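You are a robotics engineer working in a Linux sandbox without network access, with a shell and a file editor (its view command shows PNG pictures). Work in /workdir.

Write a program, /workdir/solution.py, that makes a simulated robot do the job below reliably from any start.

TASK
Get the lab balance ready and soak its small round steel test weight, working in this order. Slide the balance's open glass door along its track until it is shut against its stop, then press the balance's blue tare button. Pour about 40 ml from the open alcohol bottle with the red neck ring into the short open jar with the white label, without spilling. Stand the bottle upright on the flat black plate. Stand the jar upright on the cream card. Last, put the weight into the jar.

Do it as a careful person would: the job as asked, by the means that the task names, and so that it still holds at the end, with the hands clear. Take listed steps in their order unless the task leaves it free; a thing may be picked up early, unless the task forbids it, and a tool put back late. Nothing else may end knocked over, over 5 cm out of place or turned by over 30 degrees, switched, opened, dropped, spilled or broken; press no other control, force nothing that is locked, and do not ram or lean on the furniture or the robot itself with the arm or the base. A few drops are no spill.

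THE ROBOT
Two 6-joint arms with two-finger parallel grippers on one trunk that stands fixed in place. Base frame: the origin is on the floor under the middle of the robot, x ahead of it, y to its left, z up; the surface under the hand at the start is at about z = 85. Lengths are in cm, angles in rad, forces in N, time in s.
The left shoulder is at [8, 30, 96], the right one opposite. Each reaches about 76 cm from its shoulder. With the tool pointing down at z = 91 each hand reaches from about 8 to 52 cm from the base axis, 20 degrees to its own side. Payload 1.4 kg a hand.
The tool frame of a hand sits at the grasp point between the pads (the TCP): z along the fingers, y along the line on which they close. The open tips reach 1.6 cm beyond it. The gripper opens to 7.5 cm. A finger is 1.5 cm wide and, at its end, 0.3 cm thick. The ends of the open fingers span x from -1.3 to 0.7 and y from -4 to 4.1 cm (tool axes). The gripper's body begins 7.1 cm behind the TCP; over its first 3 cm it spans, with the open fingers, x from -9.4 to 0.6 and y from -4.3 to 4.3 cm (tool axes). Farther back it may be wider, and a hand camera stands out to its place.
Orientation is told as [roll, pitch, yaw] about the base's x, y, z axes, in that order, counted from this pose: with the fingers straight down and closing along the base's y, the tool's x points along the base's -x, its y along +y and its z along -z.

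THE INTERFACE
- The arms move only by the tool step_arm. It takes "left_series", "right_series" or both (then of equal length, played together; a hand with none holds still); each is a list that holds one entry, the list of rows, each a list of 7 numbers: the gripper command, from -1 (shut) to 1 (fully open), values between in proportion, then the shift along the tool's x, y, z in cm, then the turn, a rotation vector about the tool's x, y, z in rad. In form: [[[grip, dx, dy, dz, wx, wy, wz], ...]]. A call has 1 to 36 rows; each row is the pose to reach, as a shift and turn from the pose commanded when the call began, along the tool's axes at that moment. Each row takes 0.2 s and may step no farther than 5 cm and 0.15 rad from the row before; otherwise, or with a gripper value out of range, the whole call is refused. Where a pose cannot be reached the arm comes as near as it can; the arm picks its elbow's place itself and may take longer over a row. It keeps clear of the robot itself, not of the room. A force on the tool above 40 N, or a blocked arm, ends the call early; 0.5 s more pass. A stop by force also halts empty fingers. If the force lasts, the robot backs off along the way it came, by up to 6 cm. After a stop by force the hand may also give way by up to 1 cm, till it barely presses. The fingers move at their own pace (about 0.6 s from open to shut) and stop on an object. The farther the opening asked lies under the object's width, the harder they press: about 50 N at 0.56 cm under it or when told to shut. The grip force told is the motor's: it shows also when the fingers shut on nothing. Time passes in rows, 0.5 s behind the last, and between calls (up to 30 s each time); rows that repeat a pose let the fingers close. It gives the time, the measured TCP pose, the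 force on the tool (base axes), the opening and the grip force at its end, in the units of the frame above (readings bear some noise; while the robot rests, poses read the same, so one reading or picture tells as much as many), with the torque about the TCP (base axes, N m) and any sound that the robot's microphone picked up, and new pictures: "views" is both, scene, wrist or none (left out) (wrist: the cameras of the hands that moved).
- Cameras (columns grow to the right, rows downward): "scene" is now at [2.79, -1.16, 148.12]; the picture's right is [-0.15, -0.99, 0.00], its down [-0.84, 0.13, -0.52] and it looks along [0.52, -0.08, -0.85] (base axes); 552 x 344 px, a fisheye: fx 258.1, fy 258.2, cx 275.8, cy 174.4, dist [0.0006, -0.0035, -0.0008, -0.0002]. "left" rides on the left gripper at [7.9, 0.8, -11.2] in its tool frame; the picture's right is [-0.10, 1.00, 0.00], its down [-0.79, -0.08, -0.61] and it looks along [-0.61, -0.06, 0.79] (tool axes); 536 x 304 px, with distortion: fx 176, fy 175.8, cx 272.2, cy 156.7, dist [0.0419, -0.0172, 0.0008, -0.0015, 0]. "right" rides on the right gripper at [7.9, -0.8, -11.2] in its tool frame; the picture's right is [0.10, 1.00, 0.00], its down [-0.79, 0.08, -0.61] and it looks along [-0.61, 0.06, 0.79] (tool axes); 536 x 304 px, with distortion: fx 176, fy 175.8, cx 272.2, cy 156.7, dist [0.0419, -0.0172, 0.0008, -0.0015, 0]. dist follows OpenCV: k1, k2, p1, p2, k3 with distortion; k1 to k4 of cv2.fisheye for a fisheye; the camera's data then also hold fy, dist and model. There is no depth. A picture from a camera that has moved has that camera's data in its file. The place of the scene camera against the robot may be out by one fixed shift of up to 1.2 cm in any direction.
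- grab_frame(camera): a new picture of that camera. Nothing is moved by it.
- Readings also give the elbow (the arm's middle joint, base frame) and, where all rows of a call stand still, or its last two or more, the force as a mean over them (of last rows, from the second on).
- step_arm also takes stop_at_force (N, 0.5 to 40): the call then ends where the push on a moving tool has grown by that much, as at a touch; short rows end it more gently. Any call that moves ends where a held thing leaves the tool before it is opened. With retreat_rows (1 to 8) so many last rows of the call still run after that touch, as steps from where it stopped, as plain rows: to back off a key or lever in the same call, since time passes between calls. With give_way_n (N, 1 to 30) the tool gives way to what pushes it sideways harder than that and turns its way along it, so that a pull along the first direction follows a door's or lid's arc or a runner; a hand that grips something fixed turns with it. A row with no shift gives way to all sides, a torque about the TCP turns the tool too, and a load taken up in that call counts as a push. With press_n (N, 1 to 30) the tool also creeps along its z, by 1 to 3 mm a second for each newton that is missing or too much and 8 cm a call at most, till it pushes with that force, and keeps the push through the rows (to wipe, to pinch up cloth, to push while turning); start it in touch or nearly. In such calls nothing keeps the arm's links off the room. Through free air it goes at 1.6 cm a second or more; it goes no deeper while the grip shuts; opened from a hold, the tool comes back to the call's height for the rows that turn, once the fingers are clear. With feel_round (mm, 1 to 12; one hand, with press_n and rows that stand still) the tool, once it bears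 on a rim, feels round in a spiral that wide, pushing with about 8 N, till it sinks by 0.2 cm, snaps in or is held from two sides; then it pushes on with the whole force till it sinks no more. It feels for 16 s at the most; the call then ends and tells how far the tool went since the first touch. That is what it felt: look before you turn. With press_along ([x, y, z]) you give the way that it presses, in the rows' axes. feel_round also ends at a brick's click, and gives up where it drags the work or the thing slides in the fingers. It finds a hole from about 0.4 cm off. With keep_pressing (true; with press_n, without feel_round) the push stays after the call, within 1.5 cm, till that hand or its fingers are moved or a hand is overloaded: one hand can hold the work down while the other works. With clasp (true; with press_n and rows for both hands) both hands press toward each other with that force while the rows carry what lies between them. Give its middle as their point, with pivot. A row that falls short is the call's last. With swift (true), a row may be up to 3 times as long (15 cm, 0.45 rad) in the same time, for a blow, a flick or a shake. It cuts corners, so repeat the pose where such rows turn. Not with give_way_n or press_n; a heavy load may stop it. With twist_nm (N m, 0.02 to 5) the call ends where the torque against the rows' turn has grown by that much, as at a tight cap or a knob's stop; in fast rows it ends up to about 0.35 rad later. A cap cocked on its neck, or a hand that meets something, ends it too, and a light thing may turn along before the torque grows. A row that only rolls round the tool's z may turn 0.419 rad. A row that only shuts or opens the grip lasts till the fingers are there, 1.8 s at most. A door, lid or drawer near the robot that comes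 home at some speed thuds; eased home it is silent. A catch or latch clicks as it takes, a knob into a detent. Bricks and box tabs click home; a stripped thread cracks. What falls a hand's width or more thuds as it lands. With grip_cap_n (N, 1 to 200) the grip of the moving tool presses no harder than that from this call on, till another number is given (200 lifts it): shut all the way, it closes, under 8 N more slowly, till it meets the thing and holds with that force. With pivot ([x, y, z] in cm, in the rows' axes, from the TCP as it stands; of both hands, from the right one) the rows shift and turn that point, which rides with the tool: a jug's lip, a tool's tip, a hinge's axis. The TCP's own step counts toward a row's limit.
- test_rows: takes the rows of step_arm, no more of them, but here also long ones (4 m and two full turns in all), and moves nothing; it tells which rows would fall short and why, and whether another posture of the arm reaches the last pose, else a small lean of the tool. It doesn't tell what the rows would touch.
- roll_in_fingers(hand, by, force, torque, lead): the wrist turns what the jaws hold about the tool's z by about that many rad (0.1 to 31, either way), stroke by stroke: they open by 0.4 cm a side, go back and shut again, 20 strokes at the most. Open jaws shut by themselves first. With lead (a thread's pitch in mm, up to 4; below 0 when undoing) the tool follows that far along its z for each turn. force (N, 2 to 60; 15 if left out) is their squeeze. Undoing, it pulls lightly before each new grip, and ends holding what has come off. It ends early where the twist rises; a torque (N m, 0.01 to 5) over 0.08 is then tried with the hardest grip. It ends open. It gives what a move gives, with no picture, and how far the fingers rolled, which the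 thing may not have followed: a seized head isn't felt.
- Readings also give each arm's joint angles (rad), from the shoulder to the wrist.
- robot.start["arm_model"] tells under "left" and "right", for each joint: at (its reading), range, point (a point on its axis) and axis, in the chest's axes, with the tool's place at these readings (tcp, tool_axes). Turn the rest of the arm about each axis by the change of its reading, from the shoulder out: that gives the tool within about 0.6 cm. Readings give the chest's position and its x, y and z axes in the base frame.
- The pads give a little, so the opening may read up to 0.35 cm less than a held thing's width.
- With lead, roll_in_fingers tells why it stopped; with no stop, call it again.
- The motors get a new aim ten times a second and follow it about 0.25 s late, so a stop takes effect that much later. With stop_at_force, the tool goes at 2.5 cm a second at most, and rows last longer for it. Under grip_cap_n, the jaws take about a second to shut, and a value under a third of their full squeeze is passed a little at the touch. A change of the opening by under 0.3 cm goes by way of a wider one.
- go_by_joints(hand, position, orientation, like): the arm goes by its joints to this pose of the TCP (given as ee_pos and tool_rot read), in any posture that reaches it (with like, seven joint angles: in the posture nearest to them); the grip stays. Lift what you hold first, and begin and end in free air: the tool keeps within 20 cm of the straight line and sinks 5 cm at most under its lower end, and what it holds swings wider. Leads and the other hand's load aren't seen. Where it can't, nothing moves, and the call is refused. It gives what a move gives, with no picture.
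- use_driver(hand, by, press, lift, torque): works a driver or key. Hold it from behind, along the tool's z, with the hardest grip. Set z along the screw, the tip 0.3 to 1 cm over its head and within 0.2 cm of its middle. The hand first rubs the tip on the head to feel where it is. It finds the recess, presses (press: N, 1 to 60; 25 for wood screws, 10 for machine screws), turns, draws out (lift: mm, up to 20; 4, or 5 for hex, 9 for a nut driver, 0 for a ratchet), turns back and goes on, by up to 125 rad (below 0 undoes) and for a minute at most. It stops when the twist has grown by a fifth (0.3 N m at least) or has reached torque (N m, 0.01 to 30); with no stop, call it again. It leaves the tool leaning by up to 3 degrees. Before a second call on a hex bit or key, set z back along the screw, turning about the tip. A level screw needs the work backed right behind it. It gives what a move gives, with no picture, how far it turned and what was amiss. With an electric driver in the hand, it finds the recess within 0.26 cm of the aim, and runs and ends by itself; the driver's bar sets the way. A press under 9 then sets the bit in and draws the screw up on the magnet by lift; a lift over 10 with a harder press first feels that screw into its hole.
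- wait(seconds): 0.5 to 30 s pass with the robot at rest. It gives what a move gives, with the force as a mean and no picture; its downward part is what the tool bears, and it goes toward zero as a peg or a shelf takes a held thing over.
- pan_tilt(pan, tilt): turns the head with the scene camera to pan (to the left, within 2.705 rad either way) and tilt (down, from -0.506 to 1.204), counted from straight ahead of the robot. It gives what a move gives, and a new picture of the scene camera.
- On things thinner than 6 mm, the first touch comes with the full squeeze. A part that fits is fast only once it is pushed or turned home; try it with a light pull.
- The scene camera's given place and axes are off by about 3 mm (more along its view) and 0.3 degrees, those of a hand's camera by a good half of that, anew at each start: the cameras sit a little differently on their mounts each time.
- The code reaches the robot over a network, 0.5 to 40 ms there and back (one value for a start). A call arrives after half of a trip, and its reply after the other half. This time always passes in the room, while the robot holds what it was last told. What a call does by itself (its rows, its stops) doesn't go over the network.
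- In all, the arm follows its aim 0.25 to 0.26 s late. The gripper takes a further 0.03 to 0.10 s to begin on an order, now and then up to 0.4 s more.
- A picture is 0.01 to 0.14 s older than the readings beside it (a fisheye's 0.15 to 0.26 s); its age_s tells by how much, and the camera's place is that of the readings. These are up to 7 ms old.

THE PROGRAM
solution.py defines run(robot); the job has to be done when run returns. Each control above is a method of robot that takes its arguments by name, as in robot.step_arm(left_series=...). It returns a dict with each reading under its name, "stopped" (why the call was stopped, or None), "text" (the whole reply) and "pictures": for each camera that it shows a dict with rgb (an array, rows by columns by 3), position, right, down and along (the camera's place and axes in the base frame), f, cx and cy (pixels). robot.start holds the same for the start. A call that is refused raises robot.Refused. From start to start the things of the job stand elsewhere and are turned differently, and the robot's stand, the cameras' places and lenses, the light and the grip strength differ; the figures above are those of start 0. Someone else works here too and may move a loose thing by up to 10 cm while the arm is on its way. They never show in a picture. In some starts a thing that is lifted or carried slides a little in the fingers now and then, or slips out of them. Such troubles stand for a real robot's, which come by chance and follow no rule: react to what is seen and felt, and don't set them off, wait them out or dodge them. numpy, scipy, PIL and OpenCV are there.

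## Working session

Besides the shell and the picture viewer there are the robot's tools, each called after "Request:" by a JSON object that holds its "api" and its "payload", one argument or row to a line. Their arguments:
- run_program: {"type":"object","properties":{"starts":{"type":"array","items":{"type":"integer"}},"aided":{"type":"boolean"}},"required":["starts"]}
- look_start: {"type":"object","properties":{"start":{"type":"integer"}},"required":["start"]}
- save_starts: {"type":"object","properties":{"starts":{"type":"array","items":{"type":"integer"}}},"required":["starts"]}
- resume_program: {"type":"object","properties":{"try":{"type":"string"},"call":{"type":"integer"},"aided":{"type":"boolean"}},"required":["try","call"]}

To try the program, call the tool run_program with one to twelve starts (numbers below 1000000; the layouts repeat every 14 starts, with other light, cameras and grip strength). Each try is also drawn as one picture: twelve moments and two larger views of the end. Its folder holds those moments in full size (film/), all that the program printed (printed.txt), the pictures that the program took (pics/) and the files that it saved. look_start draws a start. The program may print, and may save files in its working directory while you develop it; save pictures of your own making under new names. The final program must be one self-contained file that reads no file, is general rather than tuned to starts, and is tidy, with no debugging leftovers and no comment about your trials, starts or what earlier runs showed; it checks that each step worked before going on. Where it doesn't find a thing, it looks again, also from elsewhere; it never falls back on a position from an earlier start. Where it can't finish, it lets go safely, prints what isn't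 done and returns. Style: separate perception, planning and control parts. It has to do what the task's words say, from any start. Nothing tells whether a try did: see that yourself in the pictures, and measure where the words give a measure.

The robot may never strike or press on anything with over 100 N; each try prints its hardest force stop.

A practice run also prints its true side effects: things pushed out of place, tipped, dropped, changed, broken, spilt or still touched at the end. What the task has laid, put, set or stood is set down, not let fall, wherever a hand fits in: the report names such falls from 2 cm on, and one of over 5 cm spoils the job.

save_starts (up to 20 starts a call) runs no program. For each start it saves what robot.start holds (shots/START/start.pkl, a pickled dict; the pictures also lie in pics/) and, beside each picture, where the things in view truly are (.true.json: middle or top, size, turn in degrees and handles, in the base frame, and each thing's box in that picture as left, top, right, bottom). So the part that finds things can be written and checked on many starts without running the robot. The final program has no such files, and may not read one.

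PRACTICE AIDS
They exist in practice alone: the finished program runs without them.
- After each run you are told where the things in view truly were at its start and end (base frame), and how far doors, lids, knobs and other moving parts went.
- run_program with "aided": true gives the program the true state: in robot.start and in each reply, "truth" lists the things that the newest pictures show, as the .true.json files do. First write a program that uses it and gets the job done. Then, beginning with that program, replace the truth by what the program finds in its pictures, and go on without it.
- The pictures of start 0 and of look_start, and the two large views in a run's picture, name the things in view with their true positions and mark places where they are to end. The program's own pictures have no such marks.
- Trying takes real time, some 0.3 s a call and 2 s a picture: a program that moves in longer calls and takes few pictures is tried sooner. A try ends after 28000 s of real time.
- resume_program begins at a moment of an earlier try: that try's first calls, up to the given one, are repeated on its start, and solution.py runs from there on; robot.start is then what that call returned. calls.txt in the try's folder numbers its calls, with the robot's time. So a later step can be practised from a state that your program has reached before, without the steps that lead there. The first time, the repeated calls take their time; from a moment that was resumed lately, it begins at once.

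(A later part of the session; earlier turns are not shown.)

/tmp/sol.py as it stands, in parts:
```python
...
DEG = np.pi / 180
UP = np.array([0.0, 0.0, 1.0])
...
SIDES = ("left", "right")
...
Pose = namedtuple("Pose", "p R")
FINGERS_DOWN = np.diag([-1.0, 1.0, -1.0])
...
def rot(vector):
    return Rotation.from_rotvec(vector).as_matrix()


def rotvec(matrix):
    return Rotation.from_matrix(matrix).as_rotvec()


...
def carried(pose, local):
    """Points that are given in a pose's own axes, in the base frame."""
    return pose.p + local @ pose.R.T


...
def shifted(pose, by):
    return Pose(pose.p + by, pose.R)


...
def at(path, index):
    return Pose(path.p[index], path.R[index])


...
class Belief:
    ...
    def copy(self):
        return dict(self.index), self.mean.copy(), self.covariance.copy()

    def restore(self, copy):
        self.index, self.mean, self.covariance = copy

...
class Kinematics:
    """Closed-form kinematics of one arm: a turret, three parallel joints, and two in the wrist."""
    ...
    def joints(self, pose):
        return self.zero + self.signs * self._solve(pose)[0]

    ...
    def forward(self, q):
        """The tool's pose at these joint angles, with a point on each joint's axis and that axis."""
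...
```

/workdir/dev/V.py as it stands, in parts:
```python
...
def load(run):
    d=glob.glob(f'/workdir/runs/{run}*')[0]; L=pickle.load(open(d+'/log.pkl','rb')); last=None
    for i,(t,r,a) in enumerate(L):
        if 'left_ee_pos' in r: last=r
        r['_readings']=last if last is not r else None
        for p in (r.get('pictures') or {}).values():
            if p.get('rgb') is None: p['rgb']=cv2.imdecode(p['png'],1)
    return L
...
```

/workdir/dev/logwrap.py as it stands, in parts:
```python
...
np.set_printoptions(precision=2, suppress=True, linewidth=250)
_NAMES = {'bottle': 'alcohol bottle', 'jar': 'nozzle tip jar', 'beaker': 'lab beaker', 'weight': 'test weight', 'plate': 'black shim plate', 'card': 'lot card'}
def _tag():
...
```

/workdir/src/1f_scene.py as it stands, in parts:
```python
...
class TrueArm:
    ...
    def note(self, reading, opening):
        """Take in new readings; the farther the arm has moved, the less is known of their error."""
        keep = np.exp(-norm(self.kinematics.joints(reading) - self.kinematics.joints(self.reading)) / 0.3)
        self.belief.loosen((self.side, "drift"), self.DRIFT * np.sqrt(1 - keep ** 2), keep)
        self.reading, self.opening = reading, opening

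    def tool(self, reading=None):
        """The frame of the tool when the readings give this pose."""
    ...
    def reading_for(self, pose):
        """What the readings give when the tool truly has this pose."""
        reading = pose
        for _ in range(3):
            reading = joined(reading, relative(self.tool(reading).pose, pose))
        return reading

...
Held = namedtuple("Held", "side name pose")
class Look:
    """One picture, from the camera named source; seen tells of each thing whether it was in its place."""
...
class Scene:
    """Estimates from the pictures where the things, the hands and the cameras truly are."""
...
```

```bash
cd /workdir; cut -c1-190 runs/011_start1/log.txt | awk '$1>=190 && $1<=260' | sed 's/holding\///; s/confirm/c/; s/align/a/'; cat dev/V.py
```

```text
192 stand:2020/_grip:1840/a/c R fin+94 car+99 jar+59 wei+78 bal+94 | d 0.12 0.1 | car[ 0.1 -0.3] jar[ 0.2 -0.2] wei[ 0.1 -0.2]
196 stand:2020/_grip:1840/a/c R fin+95 car+99 jar+64 wei+77 bal?90 | d 0.06 0.0 | car[ 0.1 -0.3] jar[ 0.3 -0.2] wei[ 0.1 -0.2]
196   a False [-0.11 -0.   -0.73] [-0.28  0.65 -0.16]
198 stand:2020/c S car+62 bot+54 wei+76 jar?21 bal+92 bea+63 but+90 kno+74 | car[ 0.1 -0.3] bot[-0.1 -0.3] wei[ 0.1 -0.2]
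198   find jar scene False [58.27 13.79 85.  ]   [0.22 0.38]
198   TAKE jar right 4.8 head 39.96 lean 58.0
203 stand:2020/_grip:1837/a/c R fin+86 car+98 jar+64 wei+72 bal+90 | d 0.15 0.1 | car[ 0.1 -0.3] jar[ 0.3 -0.2] wei[ 0.1 -0.2]
203   a True [0.05 0.07 0.3 ] [-0.02 -0.22 -0.13]
205 stand:2020/_grip:1840/a/c R fin+93 car+99 jar+63 wei+76 bal?92 | d 0.12 0.0 | car[ 0.1 -0.3] jar[ 0.3 -0.2] wei[ 0.1 -0.2]
205   a True [-0.09 -0.01  0.11] [-0.02 -0.03 -0.  ]
209 stand:2020/_grip:1840/a/c R fin+94 car?99 jar+56 wei+82 bal?94 | d 0.12 0.0 | jar[ 0.3 -0.2] wei[ 0.1 -0.2]
213 stand:2020/_grip:1840/a/c R fin+96 car+99 jar+55 wei+82 bal?94 | d 0.12 0.0 | car[ 0.1 -0.3] jar[ 0.3 -0.2] wei[ 0.1 -0.1]
217 stand:2020/_grip:1840/a/c R fin+96 car?99 jar+61 wei+83 bal?93 | d 0.12 0.0 | jar[ 0.3 -0.2] wei[ 0.1 -0.1]
217   a True [0.11 0.06 0.57] [ 0.36 -0.41 -0.1 ]
220 stand:2020/_grip:1846 R jar!40 wei+80 bal+93 | d 0.06 0.0 | tilt 0.2 z 2.19 true 2 err [ 0.2  -0.34  2.09] | wei[ 0.1 -0.1]
225 stand:2028/a/c R jar!37 car+91 wei+75 bal+91 | d 0.13 0.1 | tilt 0.2 z 2.21 true 2 err [ 0.11 -0.33  2.11] | car[ 0.1 -0.3] wei[ 0.1 -0.1]
225   a True [ 0.1   0.2  -0.02] [-0.08 -0.16  0.2 ]
229 stand:2029/set_down:1859/a R jar!36 car+84 wei+72 bal+89 | d 0.27 0.1 | tilt 3.4 z 2.19 true 3 err [ 0.09 -0.29  2.08] | car[ 0.1 -0.3] wei[ 0.1 -0.1]
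230 !! stand:2029/set_down:1859/a stopped in row 4 (right hand): the arm was blocked; the commanded pose is now the measured one ['stops so far: 1', 'stopped in row 4 (right hand): the a
231 !! stand:2029/set_down:1859/a None ['stops so far: 1']
232 !! stand:2029/set_down:1859/a None ['stops so far: 1']
233 !! stand:2029/set_down:1859/a None ['stops so far: 1']
234 stand:2029/set_down:1859/a R jar!33 car+86 wei+74 bal+90 | d 0.06 0.1 | tilt 3.0 z 2.19 true 2 err [ 0.17 -0.27  2.08] | car[ 0.1 -0.3] wei[ 0.1 -0.1]
235 !! stand:2029/set_down:1859/a None ['stops so far: 1']
236 !! stand:2029/set_down:1859/a stopped in row 4 (right hand): the arm was blocked; the commanded pose is now the measured one ['stops so far: 2', 'stopped in row 4 (right hand): the a
237 !! stand:2029/set_down:1859/a None ['stops so far: 2']
238 !! stand:2029/set_down:1859/a None ['stops so far: 2']
239 stand:2029/set_down:1859/a R jar!33 car+86 wei+68 bal+92 | d 0.06 0.0 | tilt 2.9 z 2.17 true 1 err [ 0.18 -0.26  2.06] | car[ 0.1 -0.3] wei[ 0.1 -0.1]
239   a False [0.56 0.52 1.45] [ 1.86 -2.22  0.05]
240 !! stand:2029/set_down:1861 None ['stops so far: 2']
241 stand:2029/set_down:1862 R jar!38 car+87 wei+71 bal+92 | d 0.07 0.0 | tilt 3.2 z 2.06 true 0 err [ 0.26 -0.3   1.95] | car[ 0.1 -0.3] wei[ 0.1 -0.1]
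242 !! stand:2029/set_down:1861 None ['stops so far: 2']
243 stand:2029/set_down:1862 R jar!39 car+84 wei+77 bal+91 | d 0.10 0.1 | tilt 4.3 z 2.06 true 0 err [ 0.16 -0.21  2.05] | car[ 0.1 -0.3] wei[ 0.1 -0.1]
244 !! stand:2029/set_down:1861 None ['stops so far: 2']
245 stand:2029/set_down:1862 R jar!41 car+83 wei+76 bal+92 | d 0.08 0.1 | tilt 5.5 z 2.07 true 0 err [ 0.18 -0.27  2.05] | car[ 0.  -0.3] wei[ 0.1 -0.1]
246 !! stand:2029/set_down:1866 None ['stops so far: 2']
247 !! stand:2029/set_down:1867 None ['stops so far: 2']
248 !! stand:2029/set_down:1868 None ['stops so far: 2']
249 stand:2030/c R fin+91 car+96 jar+73 wei+67 bal+94 | d 0.19 0.0 | car[ 0.2 -0.3] jar[ 0.3 -0.1] wei[ 0.2 -0.1]
250 soak/c S car+87 jar+51 bot+63 wei+78 bal+92 bea+65 but+90 kno+76 | car[ 0.2 -0.2] bot[-0.  -0.2] jar[ 0.3 -0.1] wei[ 0.2 -0.1]
250   TAKE weight left 5.0 head -0.36 lean 30.0
251 !! soak/ready/withdraw/travel None ['stops so far: 2']
252 !! soak/holding None ['stops so far: 2']
253 !! soak/travel None ['stops so far: 2']
254 soak/travel/c L fin+88 wei+75 bal+82 but+85 | d 0.11 0.1 | wei[ 0.3 -0.1]
255 !! soak/travel None ['stops so far: 2']
256 soak/travel/c L fin+95 wei+89 jar+64 car+95 bal+87 but+90 kno+87 | d 0.06 0.1 | car[ 0.2 -0.2] jar[ 0.3 -0.1] wei[ 0.3 -0.1]
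257 !! soak/travel None ['stops so far: 2']
258 soak/_grip:1837/a/c L fin+95 wei+87 jar+53 car+95 bal+88 but+89 | d 0.04 0.0 | car[ 0.3 -0.2] jar[ 0.3 -0.2] wei[ 0.3 -0.1]
258   a True [-0.08 -0.2   0.14] [-0.33 -0.01 -0.15]
259 !! soak/_grip:1840/a None ['stops so far: 2']
260 !! soak/_grip:1840/a None ['stops so far: 2']
# V.py RUN ncols scale name|- idx...   overlays of the logged estimates (name: crop round that thing)
from g1 import *
def load(run):
    d=glob.glob(f'/workdir/runs/{run}*')[0]; L=pickle.load(open(d+'/log.pkl','rb')); last=None
    for i,(t,r,a) in enumerate(L):
        if 'left_ee_pos' in r: last=r
        r['_readings']=last if last is not r else None
        for p in (r.get('pictures') or {}).values():
            if p.get('rgb') is None: p['rgb']=cv2.imdecode(p['png'],1)
    return L
def draw(L,i,sc,name,w=420,h=460,marks=True):
    t,r,a=L[i]; k,p=list(r['pictures'].items())[0]; v=View(p); im=big(v,sc); e=r.get('est')
    if e:
        cam=Pose(*e['camera'])
        for n,q in e['things'].items():
            if marks: overlay(im,v,cam,BODIES[n],Pose(*q),sc,{True:(0,255,0),False:(0,0,255),None:(0,200,255)}[e['seen'].get(n)])
    if name!='-' and e: im=cut(im,v,v.pixels(within(cam,carried(Pose(*e['things'][name]),BODIES[name].middle))),sc,w,h)
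    elif k!='scene': im=np.ascontiguousarray(im[::-1,::-1])
    cv2.putText(im,'%d %s'%(i,t[-40:]),(4,14),0,.45,(0,255,255),1,cv2.LINE_AA); return im
if __name__=='__main__':
    L=load(sys.argv[1]); sc=float(sys.argv[3])
    grid([draw(L,abs(int(i)),sc,sys.argv[4],marks=int(i)>0) for i in sys.argv[5:]],int(sys.argv[2]))
```

```bash
cd /workdir; cut -c1-190 runs/011_start1/log.txt | awk '$1>=150 && $1<=192' | sed 's/holding\///; s/confirm/c/; s/align/a/'; cd dev; python3 V.py 011_start1/ 2 2 - 217 220 225 229 2>&1 | tail -3; cat > /tmp/a.py <<'E'
import sys; sys.path.insert(0,'/workdir/dev')
from V import *
L=pickle.load(open('/workdir/runs/011_start1/log.pkl','rb'))
for i in range(186,232):
    t,r,a=L[i]
    if 'right_ee_pos' in r:
        T={x['name']:x for x in r.get('truth',[])}
        print(i,t[-22:],r['time'],r['right_ee_pos'],r['right_tool_rot'],r['right_ft_force'],r['right_opening'],r['right_grip_force'], len(a['args'].get('right_series',[[]])[0]))
E
python3 /tmp/a.py
```

```text
150 stand:2020/travel/c R fin+82 bot+76 car+93 jar+62 wei+70 bal+83 kno+97 | d 0.12 0.1 | car[ 0.1 -0.3] bot[-0.1 -0.3] jar[ 0.1 -0.2] wei[ 0.2 -0.2]
152 stand:2020/travel/c R fin+87 car+97 jar+73 wei+76 bal+88 | d 0.10 0.1 | car[ 0.1 -0.3] jar[ 0.1 -0.2] wei[ 0.1 -0.2]
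157 stand:2020/_grip:1837/a/c R fin+82 car+97 jar+64 wei+73 bal+93 | d 0.12 0.0 | car[ 0.1 -0.3] jar[ 0.1 -0.2] wei[ 0.2 -0.2]
161 stand:2020/_grip:1837/a/c R fin+86 car+97 jar+65 wei+68 bal+85 | d 0.11 0.0 | car[ 0.1 -0.3] jar[ 0.1 -0.2] wei[ 0.1 -0.2]
165 stand:2020/_grip:1837/a/c R fin+84 car+98 jar+64 wei+70 bal+88 | d 0.06 0.0 | car[ 0.1 -0.3] jar[ 0.2 -0.2] wei[ 0.1 -0.2]
165   a True [-0.05 -0.17 -0.21] [-0.38  0.54 -0.07]
169 stand:2020/_grip:1840/a/c R fin+95 car+99 jar+63 wei+76 bal?93 | d 0.07 0.0 | car[ 0.1 -0.3] jar[ 0.2 -0.2] wei[ 0.1 -0.2]
173 stand:2020/_grip:1840/a/c R fin+93 car+99 jar+60 wei+78 bal?92 | d 0.09 0.0 | car[ 0.1 -0.3] jar[ 0.2 -0.2] wei[ 0.1 -0.2]
177 stand:2020/_grip:1840/a/c R fin+94 car+99 jar+63 wei+75 bal?88 | d 0.08 0.0 | car[ 0.1 -0.3] jar[ 0.2 -0.2] wei[ 0.1 -0.2]
177   a False [-0.12  0.1  -0.63] [-0.49  0.48  0.03]
179 stand:2020/c S car+62 bot+57 wei+78 jar?20 bal+92 bea+58 but+90 kno+74 | car[ 0.1 -0.3] bot[-0.1 -0.3] wei[ 0.1 -0.2]
179   find jar scene False [58.22 13.78 85.  ]   [0.2  0.33]
179   TAKE jar right 4.8 head 39.98 lean 58.0
184 stand:2020/_grip:1837/a/c R fin+87 car+98 jar+63 wei+63 bal+93 | d 0.10 0.1 | car[ 0.1 -0.3] jar[ 0.2 -0.2] wei[ 0.1 -0.2]
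184   a True [0.1  0.14 0.29] [ 0.5  -0.71 -0.05]
188 stand:2020/_grip:1840/a/c R fin+93 car+99 jar+63 wei+77 bal?93 | d 0.18 0.0 | car[ 0.1 -0.3] jar[ 0.2 -0.2] wei[ 0.1 -0.2]
192 stand:2020/_grip:1840/a/c R fin+94 car+99 jar+59 wei+78 bal+94 | d 0.12 0.1 | car[ 0.1 -0.3] jar[ 0.2 -0.2] wei[ 0.1 -0.2]
    d=glob.glob(f'/workdir/runs/{run}*')[0]; L=pickle.load(open(d+'/log.pkl','rb')); last=None
                                                           ~~~~^^^^^^^^^^^^^^^^^^^
NotADirectoryError: [Errno 20] Not a directory: '/workdir/runs/011_start1/log.txt/log.pkl'
186 lding/_grip:1840/align 271.7 [56.03, 11.94, 90.0] [0.047, -0.99, 0.684] [-2.6, -2.4, 0.0] 7.51 0.0 1
187 lding/_grip:1840/align 272.4 [56.07, 11.48, 89.55] [0.038, -0.979, 0.682] [6.7, 4.2, -0.6] 7.51 0.0 1
189 lding/_grip:1840/align 273.8 [56.01, 11.44, 89.68] [0.037, -0.972, 0.689] [-2.1, -0.4, -2.8] 7.51 0.1 1
190 lding/_grip:1840/align 274.6 [56.53, 11.39, 91.17] [0.046, -1.01, 0.674] [-1.5, -1.1, -0.6] 7.51 0.0 1
191 lding/_grip:1840/align 276.0 [56.31, 11.58, 91.07] [0.037, -1.004, 0.688] [-2.2, -1.7, -0.5] 7.51 0.1 4
193 lding/_grip:1840/align 277.4 [56.23, 11.57, 90.95] [0.044, -1.002, 0.681] [1.4, 1.5, 1.6] 7.51 0.1 1
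194 lding/_grip:1840/align 278.1 [55.76, 11.59, 89.03] [0.04, -0.963, 0.686] [0.5, -1.2, 0.4] 7.51 0.0 1
195 lding/_grip:1840/align 279.4 [56.08, 11.57, 89.42] [0.049, -0.976, 0.673] [-0.2, 0.7, -1.2] 7.51 0.1 4
197 020/holding/_grip:1850 281.8 [53.28, 9.18, 89.63] [0.049, -0.972, 0.673] [4.4, 4.5, -0.4] 7.51 0.1 6
199 nd:2020/holding/travel 285.1 [53.23, 9.35, 89.85] [0.037, -0.972, 0.684] [-1.9, -1.8, -2.7] 7.51 0.1 1
200 lding/_grip:1837/align 285.9 [53.88, 9.6, 91.97] [0.037, -1.021, 0.689] [1.4, 0.9, -1.3] 7.51 0.1 1
201 lding/_grip:1837/align 287.2 [53.46, 9.53, 91.45] [0.033, -1.0, 0.695] [-0.3, -0.3, 0.2] 7.51 0.0 4
202 lding/_grip:1837/align 288.6 [53.6, 9.31, 90.67] [0.037, -0.99, 0.682] [-1.8, -2.0, 2.2] 7.51 0.0 4
204 lding/_grip:1840/align 290.9 [56.22, 11.52, 90.17] [0.041, -0.988, 0.681] [-7.5, -6.0, -0.3] 7.51 0.1 6
206 lding/_grip:1840/align 293.3 [59.05, 13.85, 90.4] [0.051, -0.997, 0.672] [-13.6, -10.8, -1.1] 7.51 0.0 6
207 lding/_grip:1840/align 294.0 [58.94, 13.95, 90.44] [0.047, -0.997, 0.677] [1.9, 1.0, 1.4] 7.51 0.0 1
208 lding/_grip:1840/align 294.7 [58.94, 13.62, 89.33] [0.038, -0.986, 0.684] [2.4, 1.9, 1.2] 7.51 0.1 1
210 lding/_grip:1840/align 296.3 [58.9, 13.72, 89.24] [0.043, -0.974, 0.679] [-12.3, -10.7, 0.4] 7.51 0.0 1
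211 lding/_grip:1840/align 297.1 [59.15, 13.63, 89.33] [0.036, -0.984, 0.684] [11.6, 11.1, -0.1] 7.51 0.2 1
212 lding/_grip:1840/align 297.9 [58.87, 13.77, 89.09] [0.047, -0.979, 0.677] [3.0, 2.4, -0.3] 7.51 0.0 1
214 lding/_grip:1840/align 299.4 [58.85, 13.87, 90.55] [0.044, -0.988, 0.684] [7.1, 6.1, -2.0] 7.51 0.1 1
215 lding/_grip:1840/align 300.1 [59.07, 13.76, 90.54] [0.047, -0.997, 0.674] [7.9, 7.3, 0.3] 7.51 0.1 1
216 lding/_grip:1840/align 300.9 [58.96, 13.95, 90.37] [0.042, -0.998, 0.679] [3.5, 1.5, 2.5] 7.51 0.1 1
218 020/holding/_grip:1841 303.0 [59.03, 14.0, 90.41] [0.037, -1.005, 0.684] [1.4, 0.2, 1.4] 5.34 57.8 4
219 020/holding/_grip:1845 305.3 [59.15, 13.93, 92.64] [0.037, -1.007, 0.682] [6.8, 6.0, 1.0] 4.64 58.3 6
221 stand:2028/travel 308.3 [49.36, 9.46, 93.43] [0.049, -1.028, 0.726] [1.5, 0.0, -0.9] 4.64 57.4 9
222 stand:2028/align 309.1 [49.5, 9.1, 93.25] [0.051, -1.014, 0.712] [-4.4, -2.5, -0.4] 4.64 57.5 1
223 stand:2028/align 309.8 [49.41, 9.37, 93.03] [0.047, -1.012, 0.719] [-5.5, -4.9, -1.0] 4.64 57.5 1
224 stand:2028/align 310.5 [49.7, 9.29, 92.49] [0.037, -1.005, 0.729] [-3.0, -2.7, -0.7] 4.64 58.0 1
226 29/set_down:1859/align 312.8 [50.44, 9.76, 92.46] [0.035, -1.053, 0.726] [0.3, 0.5, 4.2] 4.63 57.2 4
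227 29/set_down:1859/align 314.2 [50.4, 9.83, 92.42] [0.04, -1.065, 0.726] [6.0, 5.6, 3.1] 4.63 56.8 4
228 29/set_down:1859/align 315.6 [49.94, 9.68, 92.29] [0.049, -1.061, 0.716] [1.2, 0.6, 3.5] 4.63 57.4 4
230 29/set_down:1859/align 318.3 [50.1, 9.84, 92.79] [0.038, -1.068, 0.714] [0.5, -0.7, 0.4] 4.63 56.9 4
231 29/set_down:1859/align 319.4 [49.91, 9.67, 92.46] [0.038, -1.051, 0.713] [0.7, -0.4, -0.4] 4.63 56.9 0
```

```bash
cd /workdir/dev; sed -i "s#d=glob.glob(f'/workdir/runs/{run}\*')\[0\]#d=sorted(glob.glob(f'/workdir/runs/{run}*'))[0]#" V.py; cat > j1.py <<'E'
# joint-level commanded vs measured series of a run
from V import *
def series(run,side):
    L=pickle.load(open(f'/workdir/runs/{run}/log.pkl','rb')); s=L[0][1]
    K=Kinematics(s['arm_model'][side],np.array(s['chest position']))
    def pose(r): return Pose(np.array(r[side+'_ee_pos'],float),Rotation.from_euler('xyz',r[side+'_tool_rot']).as_matrix()@FINGERS_DOWN)
    cmd=pose(s); out=[]; reset=False
    for i,(t,r,a) in enumerate(L[1:],1):
        if a['tool']=='wait' and reset: cmd=pose(r); reset=False
        rows=a['args'].get(side+'_series')
        if not rows: continue
        rows=np.array(rows[0]); path=Pose(cmd.p+rows[:,1:4]@cmd.R.T,cmd.R@rot(rows[:,4:7]))
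        cmd=at(path,-1); reset=bool(r['stopped'] or 'out of reach' in r['text'])
        out.append(dict(i=i,tag=t,cmd=K.joints(path),q=K.joints(pose(r)),raw=np.array(r[side+'_joint angles']),pose=pose(r),cpose=cmd,time=r['time'],grip=rows[-1,0],stop=reset,opening=r[side+'_opening'],force=np.array(r[side+'_ft_force'])))
    return K,out
if __name__=='__main__':
    K,S=series(sys.argv[1],sys.argv[2]); np.set_printoptions(precision=2,suppress=True,linewidth=200,floatmode='fixed',sign=' ')
    for a,b in zip(S,S[1:]):
        if int(sys.argv[3])<=b['i']<=int(sys.argv[4]): print(b['i'],'%2d'%len(b['cmd']),'dcmd',(b['cmd'][-1]-a['cmd'][-1])/DEG,'dq',(b['q']-a['q'])/DEG,'cmd-q',(b['cmd'][-1]-b['q'])/DEG)
E
python3 j1.py 011_start1 right 145 218
```

```text
145  4 dcmd [ 0.00  0.00  0.00  0.00  0.00  0.00] dq [ 0.13 -0.02  0.04  0.27  0.40  0.08] cmd-q [-0.09  1.07  0.26  0.47 -0.03  0.05]
146 10 dcmd [  0.58 -16.38  15.43   0.24   0.53   0.23] dq [  0.22 -14.79  15.28   0.20   0.15   0.07] cmd-q [ 0.27 -0.52  0.41  0.51  0.35  0.21]
149  9 dcmd [ 23.57   5.58 -20.12  21.69  -1.73   0.12] dq [ 23.61   4.56 -19.04  22.84  -1.54   0.23] cmd-q [ 0.23  0.51 -0.67 -0.64  0.16  0.11]
151  5 dcmd [  0.19  22.86 -22.01   0.11   0.66   0.19] dq [  0.38  22.64 -21.97  -0.97   0.83   0.21] cmd-q [ 0.04  0.72 -0.71  0.44 -0.01  0.08]
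153  5 dcmd [  0.07  16.12 -21.28   5.47  -0.14  -0.14] dq [  0.12  16.06 -21.03   5.08   0.11   0.04] cmd-q [-0.01  0.77 -0.96  0.83 -0.26 -0.09]
154  1 dcmd [-0.58 -1.47  1.16 -1.12 -0.58 -0.32] dq [-0.27 -0.07  0.07 -0.39 -0.51 -0.15] cmd-q [-0.33 -0.63  0.13  0.10 -0.33 -0.26]
155  1 dcmd [-0.12 -0.89  0.36  1.10 -0.08 -0.13] dq [-0.20 -0.68  0.66  0.42 -0.12 -0.08] cmd-q [-0.25 -0.84 -0.17  0.78 -0.30 -0.31]
156  1 dcmd [ 0.33 -0.89 -0.90 -0.77  0.21 -0.29] dq [ 0.12 -0.75 -0.77  0.21  0.15 -0.31] cmd-q [-0.03 -0.99 -0.30 -0.21 -0.24 -0.29]
158  1 dcmd [-0.61  1.28  1.16 -0.41 -0.55  0.46] dq [-0.40  0.14  0.58 -0.66 -0.65  0.06] cmd-q [-0.23  0.15  0.28  0.04 -0.14  0.11]
159  1 dcmd [ 0.51  0.30 -0.74  1.36  0.61  0.17] dq [ 0.27 -0.01  0.20  0.88  0.40  0.30] cmd-q [ 0.01  0.46 -0.66  0.52  0.06 -0.02]
160  1 dcmd [ 0.01  0.32 -0.35 -0.93  0.06 -0.62] dq [ 0.04  0.07 -0.71 -0.26  0.10 -0.42] cmd-q [-0.02  0.70 -0.30 -0.14  0.02 -0.22]
162  1 dcmd [ 0.10  0.16  1.34 -0.53  0.03  0.48] dq [ 0.01  0.07  1.18 -0.74  0.03  0.13] cmd-q [ 0.07  0.79 -0.14  0.06  0.02  0.13]
163  1 dcmd [ 0.07  0.13 -1.13  1.33 -0.01  0.19] dq [ 0.01  0.19 -0.58  1.25  0.01  0.00] cmd-q [ 0.13  0.73 -0.69  0.14  0.00  0.32]
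164  1 dcmd [ 0.05 -0.43 -0.04 -1.01 -0.11  0.20] dq [-0.02 -0.02 -0.10 -0.35 -0.09  0.22] cmd-q [ 0.20  0.33 -0.63 -0.53 -0.03  0.30]
166  6 dcmd [  0.17   8.72 -14.96   6.57   0.15   0.02] dq [  0.17   7.94 -14.59   5.72   0.19   0.31] cmd-q [ 0.21  1.11 -1.00  0.32 -0.07  0.01]
167  1 dcmd [-0.32  1.60 -1.14 -0.44 -0.41 -0.57] dq [-0.16  1.77 -1.43 -0.09 -0.39 -0.37] cmd-q [ 0.04  0.94 -0.70 -0.03 -0.09 -0.20]
168  1 dcmd [ 0.49 -1.40  1.12  0.21  0.59  0.33] dq [ 0.15 -0.21  0.54 -0.16  0.14  0.02] cmd-q [ 0.39 -0.25 -0.13  0.34  0.36  0.12]
170  1 dcmd [-0.07 -0.52  0.02  0.90  0.14  0.19] dq [ 0.03  0.00  0.27  0.52  0.36  0.24] cmd-q [ 0.29 -0.78 -0.38  0.72  0.14  0.06]
171  1 dcmd [-0.30 -1.19 -0.87 -0.67 -0.52 -0.45] dq [-0.05 -1.14 -0.37  0.03 -0.16 -0.19] cmd-q [ 0.04 -0.82 -0.88  0.01 -0.21 -0.19]
172  1 dcmd [-0.01  1.36  0.93 -0.22 -0.06  0.00] dq [ 0.12  0.09  0.14 -0.11 -0.08 -0.09] cmd-q [-0.09  0.44 -0.08 -0.09 -0.19 -0.10]
174  1 dcmd [-0.14  0.60  0.09 -0.18 -0.00  0.50] dq [-0.14  0.04  0.08 -0.09  0.05  0.52] cmd-q [-0.08  0.99 -0.08 -0.18 -0.24 -0.12]
175  1 dcmd [ 0.00  1.28 -0.54 -0.48 -0.35 -0.68] dq [-0.04  1.37  0.09 -0.58 -0.29 -0.30] cmd-q [-0.05  0.90 -0.70 -0.08 -0.29 -0.50]
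176  1 dcmd [ 0.22 -1.42 -0.13  0.96  0.59 -0.13] dq [ 0.19 -0.12 -0.67  1.03  0.34 -0.12] cmd-q [-0.02 -0.40 -0.16 -0.14 -0.04 -0.52]
178  6 dcmd [-0.52 -9.68 16.48 -7.38 -0.68 -0.04] dq [-0.43 -9.12 15.72 -6.76 -0.39 -0.34] cmd-q [-0.11 -0.96  0.60 -0.77 -0.33 -0.22]
180  1 dcmd [ 0.46 -0.19 -0.67  0.35  0.66  0.67] dq [ 0.13 -0.20  0.09 -0.13 -0.09  0.17] cmd-q [ 0.22 -0.96 -0.16 -0.29  0.43  0.28]
181  1 dcmd [ 0.33 -0.95 -0.72  0.73  0.70  0.39] dq [ 0.25 -1.20 -0.19  0.12  0.66  0.35] cmd-q [ 0.30 -0.71 -0.70  0.32  0.47  0.32]
182  4 dcmd [-0.50  1.40  0.04  0.06 -0.61 -0.48] dq [-0.22  0.09 -0.18  0.27 -0.09 -0.05] cmd-q [ 0.02  0.60 -0.48  0.12 -0.06 -0.11]
183  1 dcmd [ 0.33  0.89  1.02 -1.15 -0.18 -0.15] dq [ 0.17  0.62  0.73 -1.35 -0.03 -0.09] cmd-q [ 0.17  0.87 -0.19  0.32 -0.21 -0.16]
185  6 dcmd [ -0.28   9.74 -16.05   7.83  -0.41   0.03] dq [ -0.20   9.70 -15.51   7.76  -0.59  -0.05] cmd-q [ 0.09  0.91 -0.73  0.40 -0.03 -0.09]
186  1 dcmd [ 0.46 -1.34 -0.18 -1.00  0.60  0.20] dq [ 0.30 -0.12 -0.71 -0.44  0.22  0.07] cmd-q [ 0.26 -0.32 -0.20 -0.16  0.36  0.05]
187  1 dcmd [-0.50 -0.52  1.09  0.47  0.26 -0.30] dq [-0.22 -0.07  0.71 -0.01  0.42 -0.06] cmd-q [-0.02 -0.77  0.18  0.32  0.20 -0.19]
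189  1 dcmd [-0.20 -0.35 -1.37  0.77 -0.91 -0.28] dq [-0.06 -0.01 -0.58  0.99 -0.32 -0.26] cmd-q [-0.16 -1.11 -0.62  0.10 -0.39 -0.21]
190  1 dcmd [-0.34 -1.06  0.76 -1.35  0.11  0.47] dq [-0.37 -1.22  0.36 -1.33 -0.11  0.28] cmd-q [-0.13 -0.94 -0.22  0.07 -0.17 -0.01]
191  4 dcmd [ 0.52  1.40 -1.07  1.11  0.22 -0.50] dq [ 0.29  0.14 -0.28  0.50  0.08 -0.27] cmd-q [ 0.10  0.31 -1.00  0.68 -0.04 -0.24]
193  1 dcmd [ 0.11  0.75  1.13 -0.34  0.10  0.53] dq [ 0.01 -0.05  0.30 -0.14 -0.06  0.22] cmd-q [ 0.20  1.11 -0.18  0.49  0.12  0.07]
194  1 dcmd [ 0.35  1.49 -0.63  0.63  0.44  0.30] dq [ 0.34  1.59 -0.07  0.71  0.28  0.03] cmd-q [ 0.20  1.01 -0.74  0.40  0.28  0.35]
195  4 dcmd [-0.50 -1.38 -0.08 -1.07 -0.58 -0.00] dq [-0.24 -0.08 -0.22 -0.46 -0.09  0.29] cmd-q [-0.06 -0.29 -0.60 -0.21 -0.20  0.06]
197  6 dcmd [-0.07 -9.64 16.38 -6.41 -0.08 -0.53] dq [-0.10 -9.13 15.88 -6.52 -0.09 -0.06] cmd-q [-0.02 -0.80 -0.10 -0.11 -0.20 -0.41]
199  1 dcmd [ 0.43 -0.18 -1.27  0.99  0.54 -0.22] dq [ 0.27 -0.02 -0.51  0.54  0.39 -0.20] cmd-q [ 0.13 -0.97 -0.86  0.34 -0.06 -0.43]
200  1 dcmd [-0.45 -1.06 -0.66 -0.95 -0.63 -0.16] dq [-0.31 -1.26 -0.77 -0.76 -0.51 -0.32] cmd-q [-0.01 -0.77 -0.75  0.15 -0.18 -0.28]
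201  4 dcmd [ 0.49  1.39  1.11  1.10  0.63  0.38] dq [ 0.24  0.05  0.25  0.91  0.15 -0.07] cmd-q [ 0.24  0.57  0.11  0.35  0.30  0.17]
202  4 dcmd [-0.50  0.84  0.41 -1.09  0.05  0.37] dq [-0.20  0.73  0.16 -0.33  0.23  0.29] cmd-q [-0.06  0.68  0.36 -0.41  0.12  0.24]
204  6 dcmd [ -0.10   9.08 -16.19   7.23  -0.70   0.05] dq [  0.02   8.96 -15.03   6.18  -0.17   0.04] cmd-q [-0.17  0.79 -0.79  0.63 -0.41  0.26]
206  6 dcmd [ -0.00  13.04 -24.81  11.26  -0.03   0.03] dq [ -0.03  12.34 -23.55  10.68  -0.17   0.26] cmd-q [-0.15  1.49 -2.05  1.21 -0.27  0.03]
207  1 dcmd [ 0.36 -0.66  1.80 -1.15  0.49 -0.47] dq [ 0.16 -0.10  0.11  0.00  0.12 -0.07] cmd-q [ 0.05  0.93 -0.36  0.06  0.10 -0.37]
208  1 dcmd [-0.34  0.10  1.07 -0.56  0.08 -0.15] dq [-0.19  0.02  2.04 -1.41  0.02 -0.32] cmd-q [-0.10  1.02 -1.33  0.91  0.16 -0.20]
210  1 dcmd [ 0.13  1.38 -2.64  1.85 -0.14  0.58] dq [ 0.08  1.10 -2.41  1.99  0.02  0.20] cmd-q [-0.04  1.30 -1.55  0.77  0.01  0.18]
211  1 dcmd [-0.27 -1.47  1.23 -1.16 -0.16 -0.49] dq [-0.17 -0.15  0.48 -0.89  0.02 -0.25] cmd-q [-0.15 -0.02 -0.80  0.50 -0.18 -0.06]
212  1 dcmd [ 0.38 -0.80  0.66 -0.14 -0.31  0.51] dq [ 0.18 -0.19  0.73 -0.27 -0.15  0.32] cmd-q [ 0.05 -0.63 -0.86  0.63 -0.34  0.12]
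214  1 dcmd [ 0.29 -1.15 -1.08  0.98  0.45 -0.34] dq [ 0.06 -0.61 -1.78  1.88 -0.11 -0.19] cmd-q [ 0.28 -1.17 -0.16 -0.27  0.22 -0.03]
215  1 dcmd [-0.08  0.53  1.49 -1.57  0.27  0.50] dq [-0.16 -0.28  0.93 -1.18  0.18  0.23] cmd-q [ 0.36 -0.37  0.41 -0.67  0.32  0.24]
216  1 dcmd [ 0.15  0.74  0.58 -0.40  0.09 -0.51] dq [ 0.24  0.10  0.23 -0.38  0.25 -0.02] cmd-q [ 0.27  0.27  0.76 -0.69  0.16 -0.24]
218  4 dcmd [ 0.00  0.00  0.00  0.00  0.00  0.00] dq [ 0.02 -0.14  0.45 -0.71  0.06 -0.14] cmd-q [ 0.25  0.41  0.30  0.03  0.10 -0.09]
```

```bash
cd /workdir/dev; cat > /tmp/a.py <<'E'
import sys; sys.path.insert(0,'/workdir/dev')
from j1 import *
np.set_printoptions(precision=2,suppress=True,linewidth=200,floatmode='fixed',sign=' ')
A=[];B=[];C=[];D=[];E=[]
for run in ['011_start1','011_start2','011_start4','011_start8','011_start12','011_start13']:
  for side in SIDES:
    K,S=series(run,side)
    mv=[0,1,3,4,5,6]
    for a,b in zip(S,S[1:]):
        C.append(b['raw'][mv]-b['q']); f=K.forward(b['raw'][mv])[0]; D.append(np.r_[f.p-b['pose'].p,rotvec(f.R@b['pose'].R.T)/DEG])
        if abs(b['cmd'][-1]-a['cmd'][-1]).max()<1e-6 and b['opening']>a['opening']-5 and 'door' not in b['tag']:
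            A.append(b['q']-a['q']);B.append((b['raw']-a['raw'])[mv]); E.append(np.r_[b['pose'].p-a['pose'].p,rotvec(b['pose'].R@a['pose'].R.T)/DEG])
    if S: print(run,side,'raw-q',np.mean(C,0)/DEG,np.std(C,0)/DEG,'fk-pose',np.mean(D,0),np.std(D,0)); C=[];D=[]
print(len(A),np.median(np.abs(A),0)/DEG*1.05,np.median(np.abs(B),0)/DEG*1.05,np.median(np.abs(E),0)*1.05)
L=pickle.load(open('/workdir/runs/011_start1/log.pkl','rb'))
for i in range(1,len(L)):
    if L[i][2]['tool']=='wait': print(L[i-1][1].get('right_ee_pos'),L[i][1]['right_ee_pos'],L[i][1]['right_joint angles'])
for i in range(20,40):
    r=L[i][1]
    if 'left_ee_pos' in r: print(i,r['left_ee_pos'],r['left_tool_rot'],r['left_joint angles'],r['right_ee_pos'],r['right_tool_rot'])
E
python3 /tmp/a.py
```

```text
011_start1 left raw-q [ 0.01 -0.00  0.02 -0.02  0.02  0.02] [ 0.04  0.06  0.11  0.10  0.06  0.05] fk-pose [ 0.00 -0.01 -0.00  0.00  0.00  0.01] [ 0.02  0.03  0.04  0.04  0.06  0.05]
011_start1 right raw-q [-0.01 -0.02  0.03 -0.01 -0.00  0.00] [ 0.04  0.06  0.11  0.09  0.07  0.04] fk-pose [ 0.00 -0.02 -0.00 -0.00  0.00 -0.01] [ 0.03  0.03  0.05  0.05  0.06  0.06]
011_start2 left raw-q [-0.01 -0.01  0.03 -0.01 -0.01 -0.02] [ 0.04  0.07  0.12  0.10  0.07  0.05] fk-pose [-0.00  0.01 -0.00  0.01  0.00 -0.00] [ 0.03  0.03  0.04  0.05  0.07  0.06]
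011_start2 right raw-q [ 0.02  0.01 -0.03  0.02  0.01  0.02] [ 0.04  0.06  0.09  0.09  0.07  0.05] fk-pose [-0.00  0.01  0.00  0.00  0.00 -0.01] [ 0.02  0.03  0.05  0.04  0.07  0.06]
011_start4 left raw-q [ 0.01 -0.04  0.07 -0.04  0.02  0.00] [ 0.03  0.06  0.09  0.10  0.06  0.06] fk-pose [-0.02  0.01  0.00  0.01  0.00  0.01] [ 0.02  0.03  0.05  0.04  0.06  0.06]
011_start4 right raw-q [-0.07  0.10  0.07 -0.03 -0.01 -0.03] [ 0.00  0.00  0.00  0.00  0.00  0.00] fk-pose [-0.03 -0.01 -0.07  0.12  0.07 -0.04] [ 0.00  0.00  0.00  0.00  0.00  0.00]
011_start8 left raw-q [ 0.02  0.03 -0.05  0.02  0.01  0.01] [ 0.05  0.06  0.10  0.08  0.06  0.05] fk-pose [ 0.00 -0.02 -0.00 -0.00  0.01 -0.01] [ 0.02  0.03  0.04  0.05  0.06  0.06]
011_start8 right raw-q [-0.00  0.02 -0.04  0.03 -0.01  0.00] [ 0.06  0.04  0.07  0.07  0.06  0.05] fk-pose [ 0.01 -0.00  0.00 -0.01  0.00 -0.00] [ 0.03  0.04  0.05  0.05  0.06  0.06]
011_start12 left raw-q [-0.02 -0.06  0.06 -0.09  0.05  0.01] [ 0.00  0.00  0.00  0.00  0.00  0.00] fk-pose [-0.01  0.02 -0.00  0.10 -0.01  0.05] [ 0.00  0.00  0.00  0.00  0.00  0.00]
011_start12 right raw-q [-0.01 -0.03  0.10 -0.07 -0.02 -0.01] [ 0.05  0.05  0.09  0.10  0.09  0.04] fk-pose [-0.01 -0.01 -0.03  0.00  0.01  0.01] [ 0.02  0.04  0.05  0.04  0.07  0.08]
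011_start13 left raw-q [ 0.04  0.07  0.01  0.00 -0.07  0.00] [ 0.00  0.00  0.00  0.00  0.00  0.00] fk-pose [ 0.03 -0.02 -0.03 -0.10 -0.01 -0.07] [ 0.00  0.00  0.00  0.00  0.00  0.00]
011_start13 right raw-q [ 0.00  0.01  0.02 -0.02 -0.00  0.00] [ 0.05  0.05  0.08  0.09  0.07  0.05] fk-pose [-0.00  0.00 -0.01 -0.00 -0.00  0.00] [ 0.02  0.03  0.04  0.04  0.06  0.06]
45 [ 0.05  0.06  0.16  0.16  0.10  0.06] [ 0.00  0.00  0.18  0.18  0.06  0.12] [ 0.05  0.04  0.08  0.09  0.17  0.10]
None [53.93, 17.41, 98.6] [0.586, 1.136, 0.0, 0.574, 0.424, 0.963, 1.29]
[50.1, 9.84, 92.79] [49.91, 9.67, 92.46] [0.726, 0.609, 0.0, 1.585, -0.103, 1.543, 0.005]
[50.1, 9.79, 92.56] [50.01, 9.72, 92.44] [0.724, 0.611, 0.0, 1.593, -0.126, 1.536, 0.005]
20 [17.86, 50.94, 101.14] [0.007, -0.489, 1.049] [-1.051, -0.398, 0.0, 2.047, 1.004, 1.578, -0.002] [67.11, 5.72, 103.69] [0.037, -1.334, 0.508]
22 [17.86, 50.94, 101.14] [0.007, -0.489, 1.049] [-1.051, -0.398, 0.0, 2.047, 1.004, 1.578, -0.002] [66.01, 7.45, 104.43] [0.035, -1.335, 0.51]
23 [17.86, 50.94, 101.15] [0.007, -0.489, 1.049] [-1.051, -0.398, 0.0, 2.047, 1.004, 1.578, -0.002] [65.91, 7.64, 104.39] [0.044, -1.342, 0.503]
24 [17.86, 50.94, 101.15] [0.007, -0.489, 1.049] [-1.051, -0.398, 0.0, 2.047, 1.004, 1.578, -0.002] [66.1, 7.08, 103.57] [0.032, -1.321, 0.518]
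25 [17.86, 50.94, 101.15] [0.007, -0.489, 1.049] [-1.051, -0.398, 0.0, 2.047, 1.004, 1.578, -0.002] [62.26, 3.99, 103.82] [0.049, -1.33, 0.504]
26 [17.85, 50.95, 101.15] [0.007, -0.488, 1.05] [-1.052, -0.398, 0.0, 2.047, 1.004, 1.578, -0.002] [62.19, 4.09, 103.74] [0.049, -1.326, 0.506]
28 [17.85, 50.95, 101.16] [0.007, -0.488, 1.05] [-1.052, -0.398, 0.0, 2.047, 1.004, 1.578, -0.002] [18.47, -50.18, 100.43] [0.012, -0.459, -1.052]
29 [35.25, 22.87, 102.01] [-0.009, -0.496, -0.223] [0.236, -0.169, 0.0, 1.854, 0.963, 1.567, 0.01] [18.46, -50.18, 100.42] [0.012, -0.459, -1.052]
31 [39.54, 16.24, 105.32] [-0.021, -0.764, -0.339] [0.393, -0.157, 0.0, 1.824, 0.71, 1.588, 0.038] [18.45, -50.17, 100.41] [0.012, -0.459, -1.052]
33 [39.63, 16.21, 105.31] [-0.021, -0.763, -0.339] [0.393, -0.154, 0.0, 1.82, 0.712, 1.587, 0.038] [18.44, -50.17, 100.4] [0.012, -0.459, -1.052]
34 [66.08, 19.07, 97.19] [-0.002, -0.897, -0.691] [0.084, 0.862, 0.0, 0.831, 0.651, 1.107, -0.41] [18.44, -50.16, 100.4] [0.012, -0.457, -1.053]
36 [66.39, 18.61, 94.65] [-0.005, -0.897, -0.693] [0.091, 0.876, 0.0, 0.906, 0.56, 1.108, -0.407] [18.43, -50.16, 100.39] [0.012, -0.457, -1.053]
37 [66.33, 18.67, 94.66] [-0.016, -0.892, -0.681] [0.089, 0.878, 0.0, 0.901, 0.571, 1.108, -0.401] [18.43, -50.15, 100.39] [0.012, -0.457, -1.053]
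38 [66.45, 18.65, 95.14] [0.0, -0.897, -0.693] [0.091, 0.876, 0.0, 0.887, 0.578, 1.114, -0.405] [18.43, -50.15, 100.38] [0.012, -0.457, -1.053]
```

```bash
cd /workdir/dev; cat > rp.py <<'E'
# offline replay of the perception events of a logged run
from V import *
NAMES={'bottle': 'alcohol bottle', 'jar': 'nozzle tip jar', 'beaker': 'lab beaker', 'weight': 'test weight', 'plate': 'black shim plate', 'card': 'lot card'}
def rpose(r,side): return Pose(np.array(r[side+'_ee_pos'],float),Rotation.from_euler('xyz',r[side+'_tool_rot']).as_matrix()@FINGERS_DOWN)
def fresh(L):
    s=L[0][1]; chest=np.array(s['chest position'])
    return Scene({k:Kinematics(s['arm_model'][k],chest) for k in SIDES},{k:rpose(s,k) for k in SIDES})
def mklook(L,i):
    k,p=list(L[i][1]['pictures'].items())[0]; l=Look(k,p); l.index=i; return l
def replay(L,upto=10**9,scene=None,first=0):
    """yields (call, method, args, result, scene)"""
    scene=scene or fresh(L); looks={}
    for i,side,name,args,kw in L[0][1]['events']:
        if i>upto: break
        if i<first: continue
        a=[]
        for kind,x in args:
            if kind=='look':
                if x not in looks: looks={k:v for k,v in looks.items() if k>x-8}; looks[x]=mklook(L,x)
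                x=looks[x]
            a.append(Pose(*x) if kind=='pose' else x)
        yield i,name,a,getattr(scene.arms[side] if name=='note' else scene,name)(*a,**kw),scene
def at_look(L,i):
    """the scene as logged after look i"""
    sc=fresh(L); e=L[i][1]['est']; b=e['belief']; sc.belief.restore((dict(b[0]),b[1].copy(),b[2].copy()))
    sc.rests={n:Pose(*p) for n,p in e['rests'].items()}; r=L[i][1]['_readings'] or L[i][1]
    if e['held']: sc.held=Held(e['held'][0],e['held'][1],Pose(*e['held'][2]))
    for k,a in sc.arms.items(): a.reading=rpose(r,k); a.opening=r[k+'_opening']
    return sc
E
cat > /tmp/a.py <<'E'
import sys; sys.path.insert(0,'/workdir/dev')
from rp import *
from j1 import series
np.set_printoptions(precision=2,suppress=True,linewidth=200,floatmode='fixed',sign=' ')
L=load('011_start1'); sc=at_look(L,188); K,S=series('011_start1','right'); S={s['i']:s for s in S}
t=sc.arms['right']; goal=shifted(t.tool().pose,np.array([.1,0,.65]))
for i in (187,189,190,191):
    t.note(S[i]['pose'],7.5); g=K.joints(t.reading_for(goal)); print(i,'true',t.tool().pose.p,'goal-q',(g-S[i]['q'])/DEG,'cmd-goal',(S[i]['cmd'][-1]-g)/DEG, sc.belief['right','drift'])
E
python3 /tmp/a.py
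```

```text
187 true [ 55.56  11.64  89.81] goal-q [-0.08 -0.19 -1.17  1.35 -0.06 -0.04] cmd-goal [ 0.06 -0.59  1.34 -1.03  0.26 -0.15] [-0.00  0.00 -0.00  0.02  0.14  0.00]
189 true [ 55.51  11.59  89.94] goal-q [-0.01 -0.18 -0.59  0.36  0.27  0.22] cmd-goal [-0.15 -0.93 -0.03 -0.26 -0.66 -0.43] [-0.00  0.00 -0.00  0.02  0.13  0.00]
190 true [ 56.02  11.54  91.45] goal-q [ 0.37  1.04 -0.95  1.68  0.39 -0.05] cmd-goal [-0.51 -1.99  0.73 -1.61 -0.56  0.04] [-0.00  0.00 -0.00  0.02  0.12  0.00]
191 true [ 55.80  11.73  91.34] goal-q [ 0.09  0.90 -0.66  1.18  0.31  0.23] cmd-goal [ 0.01 -0.59 -0.34 -0.50 -0.34 -0.47] [-0.00  0.00 -0.00  0.02  0.11  0.00]
```

```bash
cd /workdir/dev; cat > j2.py <<'E'
from j1 import *
np.set_printoptions(precision=2,suppress=True,linewidth=200,floatmode='fixed',sign=' ')
runs=sys.argv[1:]
R=[]
for run in runs:
  for side in SIDES:
    K,S=series(run,side)
    for a,b in zip(S,S[1:]):
        if b['stop'] or a['stop'] or b['opening']<7 or any(w in b['tag'] for w in ('set_down','door','tare')): continue
        c=np.vstack([a['cmd'][-1:],b['cmd']]); tool,pts,ax=K.forward(b['q'])
        tau=np.cross(ax,carried(tool,np.array([-3,0,-12.]))-pts)@-UP
        for j in range(6):
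            dq=(b['q']-a['q'])[j]/DEG; last=(c[-1,j]-c[max(0,len(c)-3),j])/DEG
            if abs(dq)>0.25 and last*dq>0: R.append((runs.index(run),j,np.sign(dq),(c[-1,j]-b['q'][j])/DEG,tau[j],len(c)-1,abs(dq),abs(c[-1,j]-c[-2,j])/DEG))
R=np.array(R)
for j in range(6):
  for nm,sel in (('1row',R[:,5]==1),('small',(R[:,5]>1)&(R[:,6]<3)),('large',(R[:,5]>1)&(R[:,6]>=3))):
    out=''
    for s in (1,-1):
        r=R[(R[:,1]==j)&(R[:,2]==s)&sel]
        if len(r)<5: out+=' '*50; continue
        A=np.c_[np.ones(len(r)),r[:,4]-R[R[:,1]==j,4].mean()]; w=np.linalg.lstsq(A,r[:,3],rcond=None)[0]
        out+=' | n%3d e %5.2f sd %.2f slope/10cm %5.2f res %.2f'%(len(r),r[:,3].mean(),r[:,3].std(),w[1]*10,(r[:,3]-A@w).std())
    print(j,'%5s tau %4.0f'%(nm,R[R[:,1]==j,4].mean()),out)
E
python3 j2.py 010_start0 011_start1 011_start2 011_start4 011_start8 011_start12 011_start13
```

```text
0  1row tau    0  | n 11 e  0.15 sd 0.08 slope/10cm  0.00 res 0.08 | n  9 e -0.13 sd 0.11 slope/10cm  0.00 res 0.11
0 small tau    0  | n 11 e  0.15 sd 0.10 slope/10cm  0.00 res 0.10 | n  7 e -0.17 sd 0.07 slope/10cm  0.00 res 0.07
0 large tau    0  | n 14 e  0.16 sd 0.12 slope/10cm  0.00 res 0.12 | n 24 e -0.28 sd 0.28 slope/10cm  0.00 res 0.28
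1  1row tau   39  | n 10 e  0.86 sd 0.25 slope/10cm  0.37 res 0.11 | n 12 e -0.83 sd 0.16 slope/10cm -0.08 res 0.14
1 small tau   39  | n 15 e  0.28 sd 0.19 slope/10cm  0.14 res 0.15                                                  
1 large tau   39  | n 52 e  0.62 sd 0.26 slope/10cm  0.19 res 0.17 | n  8 e -0.52 sd 0.39 slope/10cm -0.25 res 0.18
2  1row tau   32  | n 23 e  0.04 sd 0.52 slope/10cm -1.76 res 0.43 | n 24 e -0.58 sd 0.31 slope/10cm  0.04 res 0.31
2 small tau   32                                                    | n 16 e -0.35 sd 0.29 slope/10cm -1.30 res 0.25
2 large tau   32  | n  9 e  0.36 sd 0.24 slope/10cm  0.12 res 0.23 | n 42 e -0.64 sd 0.34 slope/10cm -0.53 res 0.33
3  1row tau    9  | n 24 e  0.28 sd 0.31 slope/10cm -0.68 res 0.30 | n 27 e -0.10 sd 0.42 slope/10cm -0.86 res 0.41
3 small tau    9  | n 12 e  0.42 sd 0.31 slope/10cm  0.63 res 0.29 | n 13 e -0.34 sd 0.25 slope/10cm -0.65 res 0.18
3 large tau    9  | n 24 e  0.44 sd 0.33 slope/10cm  0.83 res 0.29 | n 21 e -0.50 sd 0.25 slope/10cm -0.25 res 0.25
4  1row tau    0  | n 16 e  0.16 sd 0.15 slope/10cm -4.14 res 0.14 | n 16 e -0.17 sd 0.10 slope/10cm -1.71 res 0.09
4 small tau    0  | n 13 e  0.08 sd 0.15 slope/10cm  3.27 res 0.14 | n 18 e -0.07 sd 0.15 slope/10cm -0.24 res 0.15
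4 large tau    0                                                    | n  5 e -0.17 sd 0.20 slope/10cm  0.31 res 0.20
5  1row tau   -0  | n  6 e  0.05 sd 0.14 slope/10cm  4.54 res 0.14 | n 11 e -0.20 sd 0.13 slope/10cm 44.45 res 0.11
5 small tau   -0  | n 20 e  0.09 sd 0.21 slope/10cm 17.68 res 0.18 | n 20 e -0.10 sd 0.24 slope/10cm -3.36 res 0.24
5 large tau   -0                                                                                                     
```

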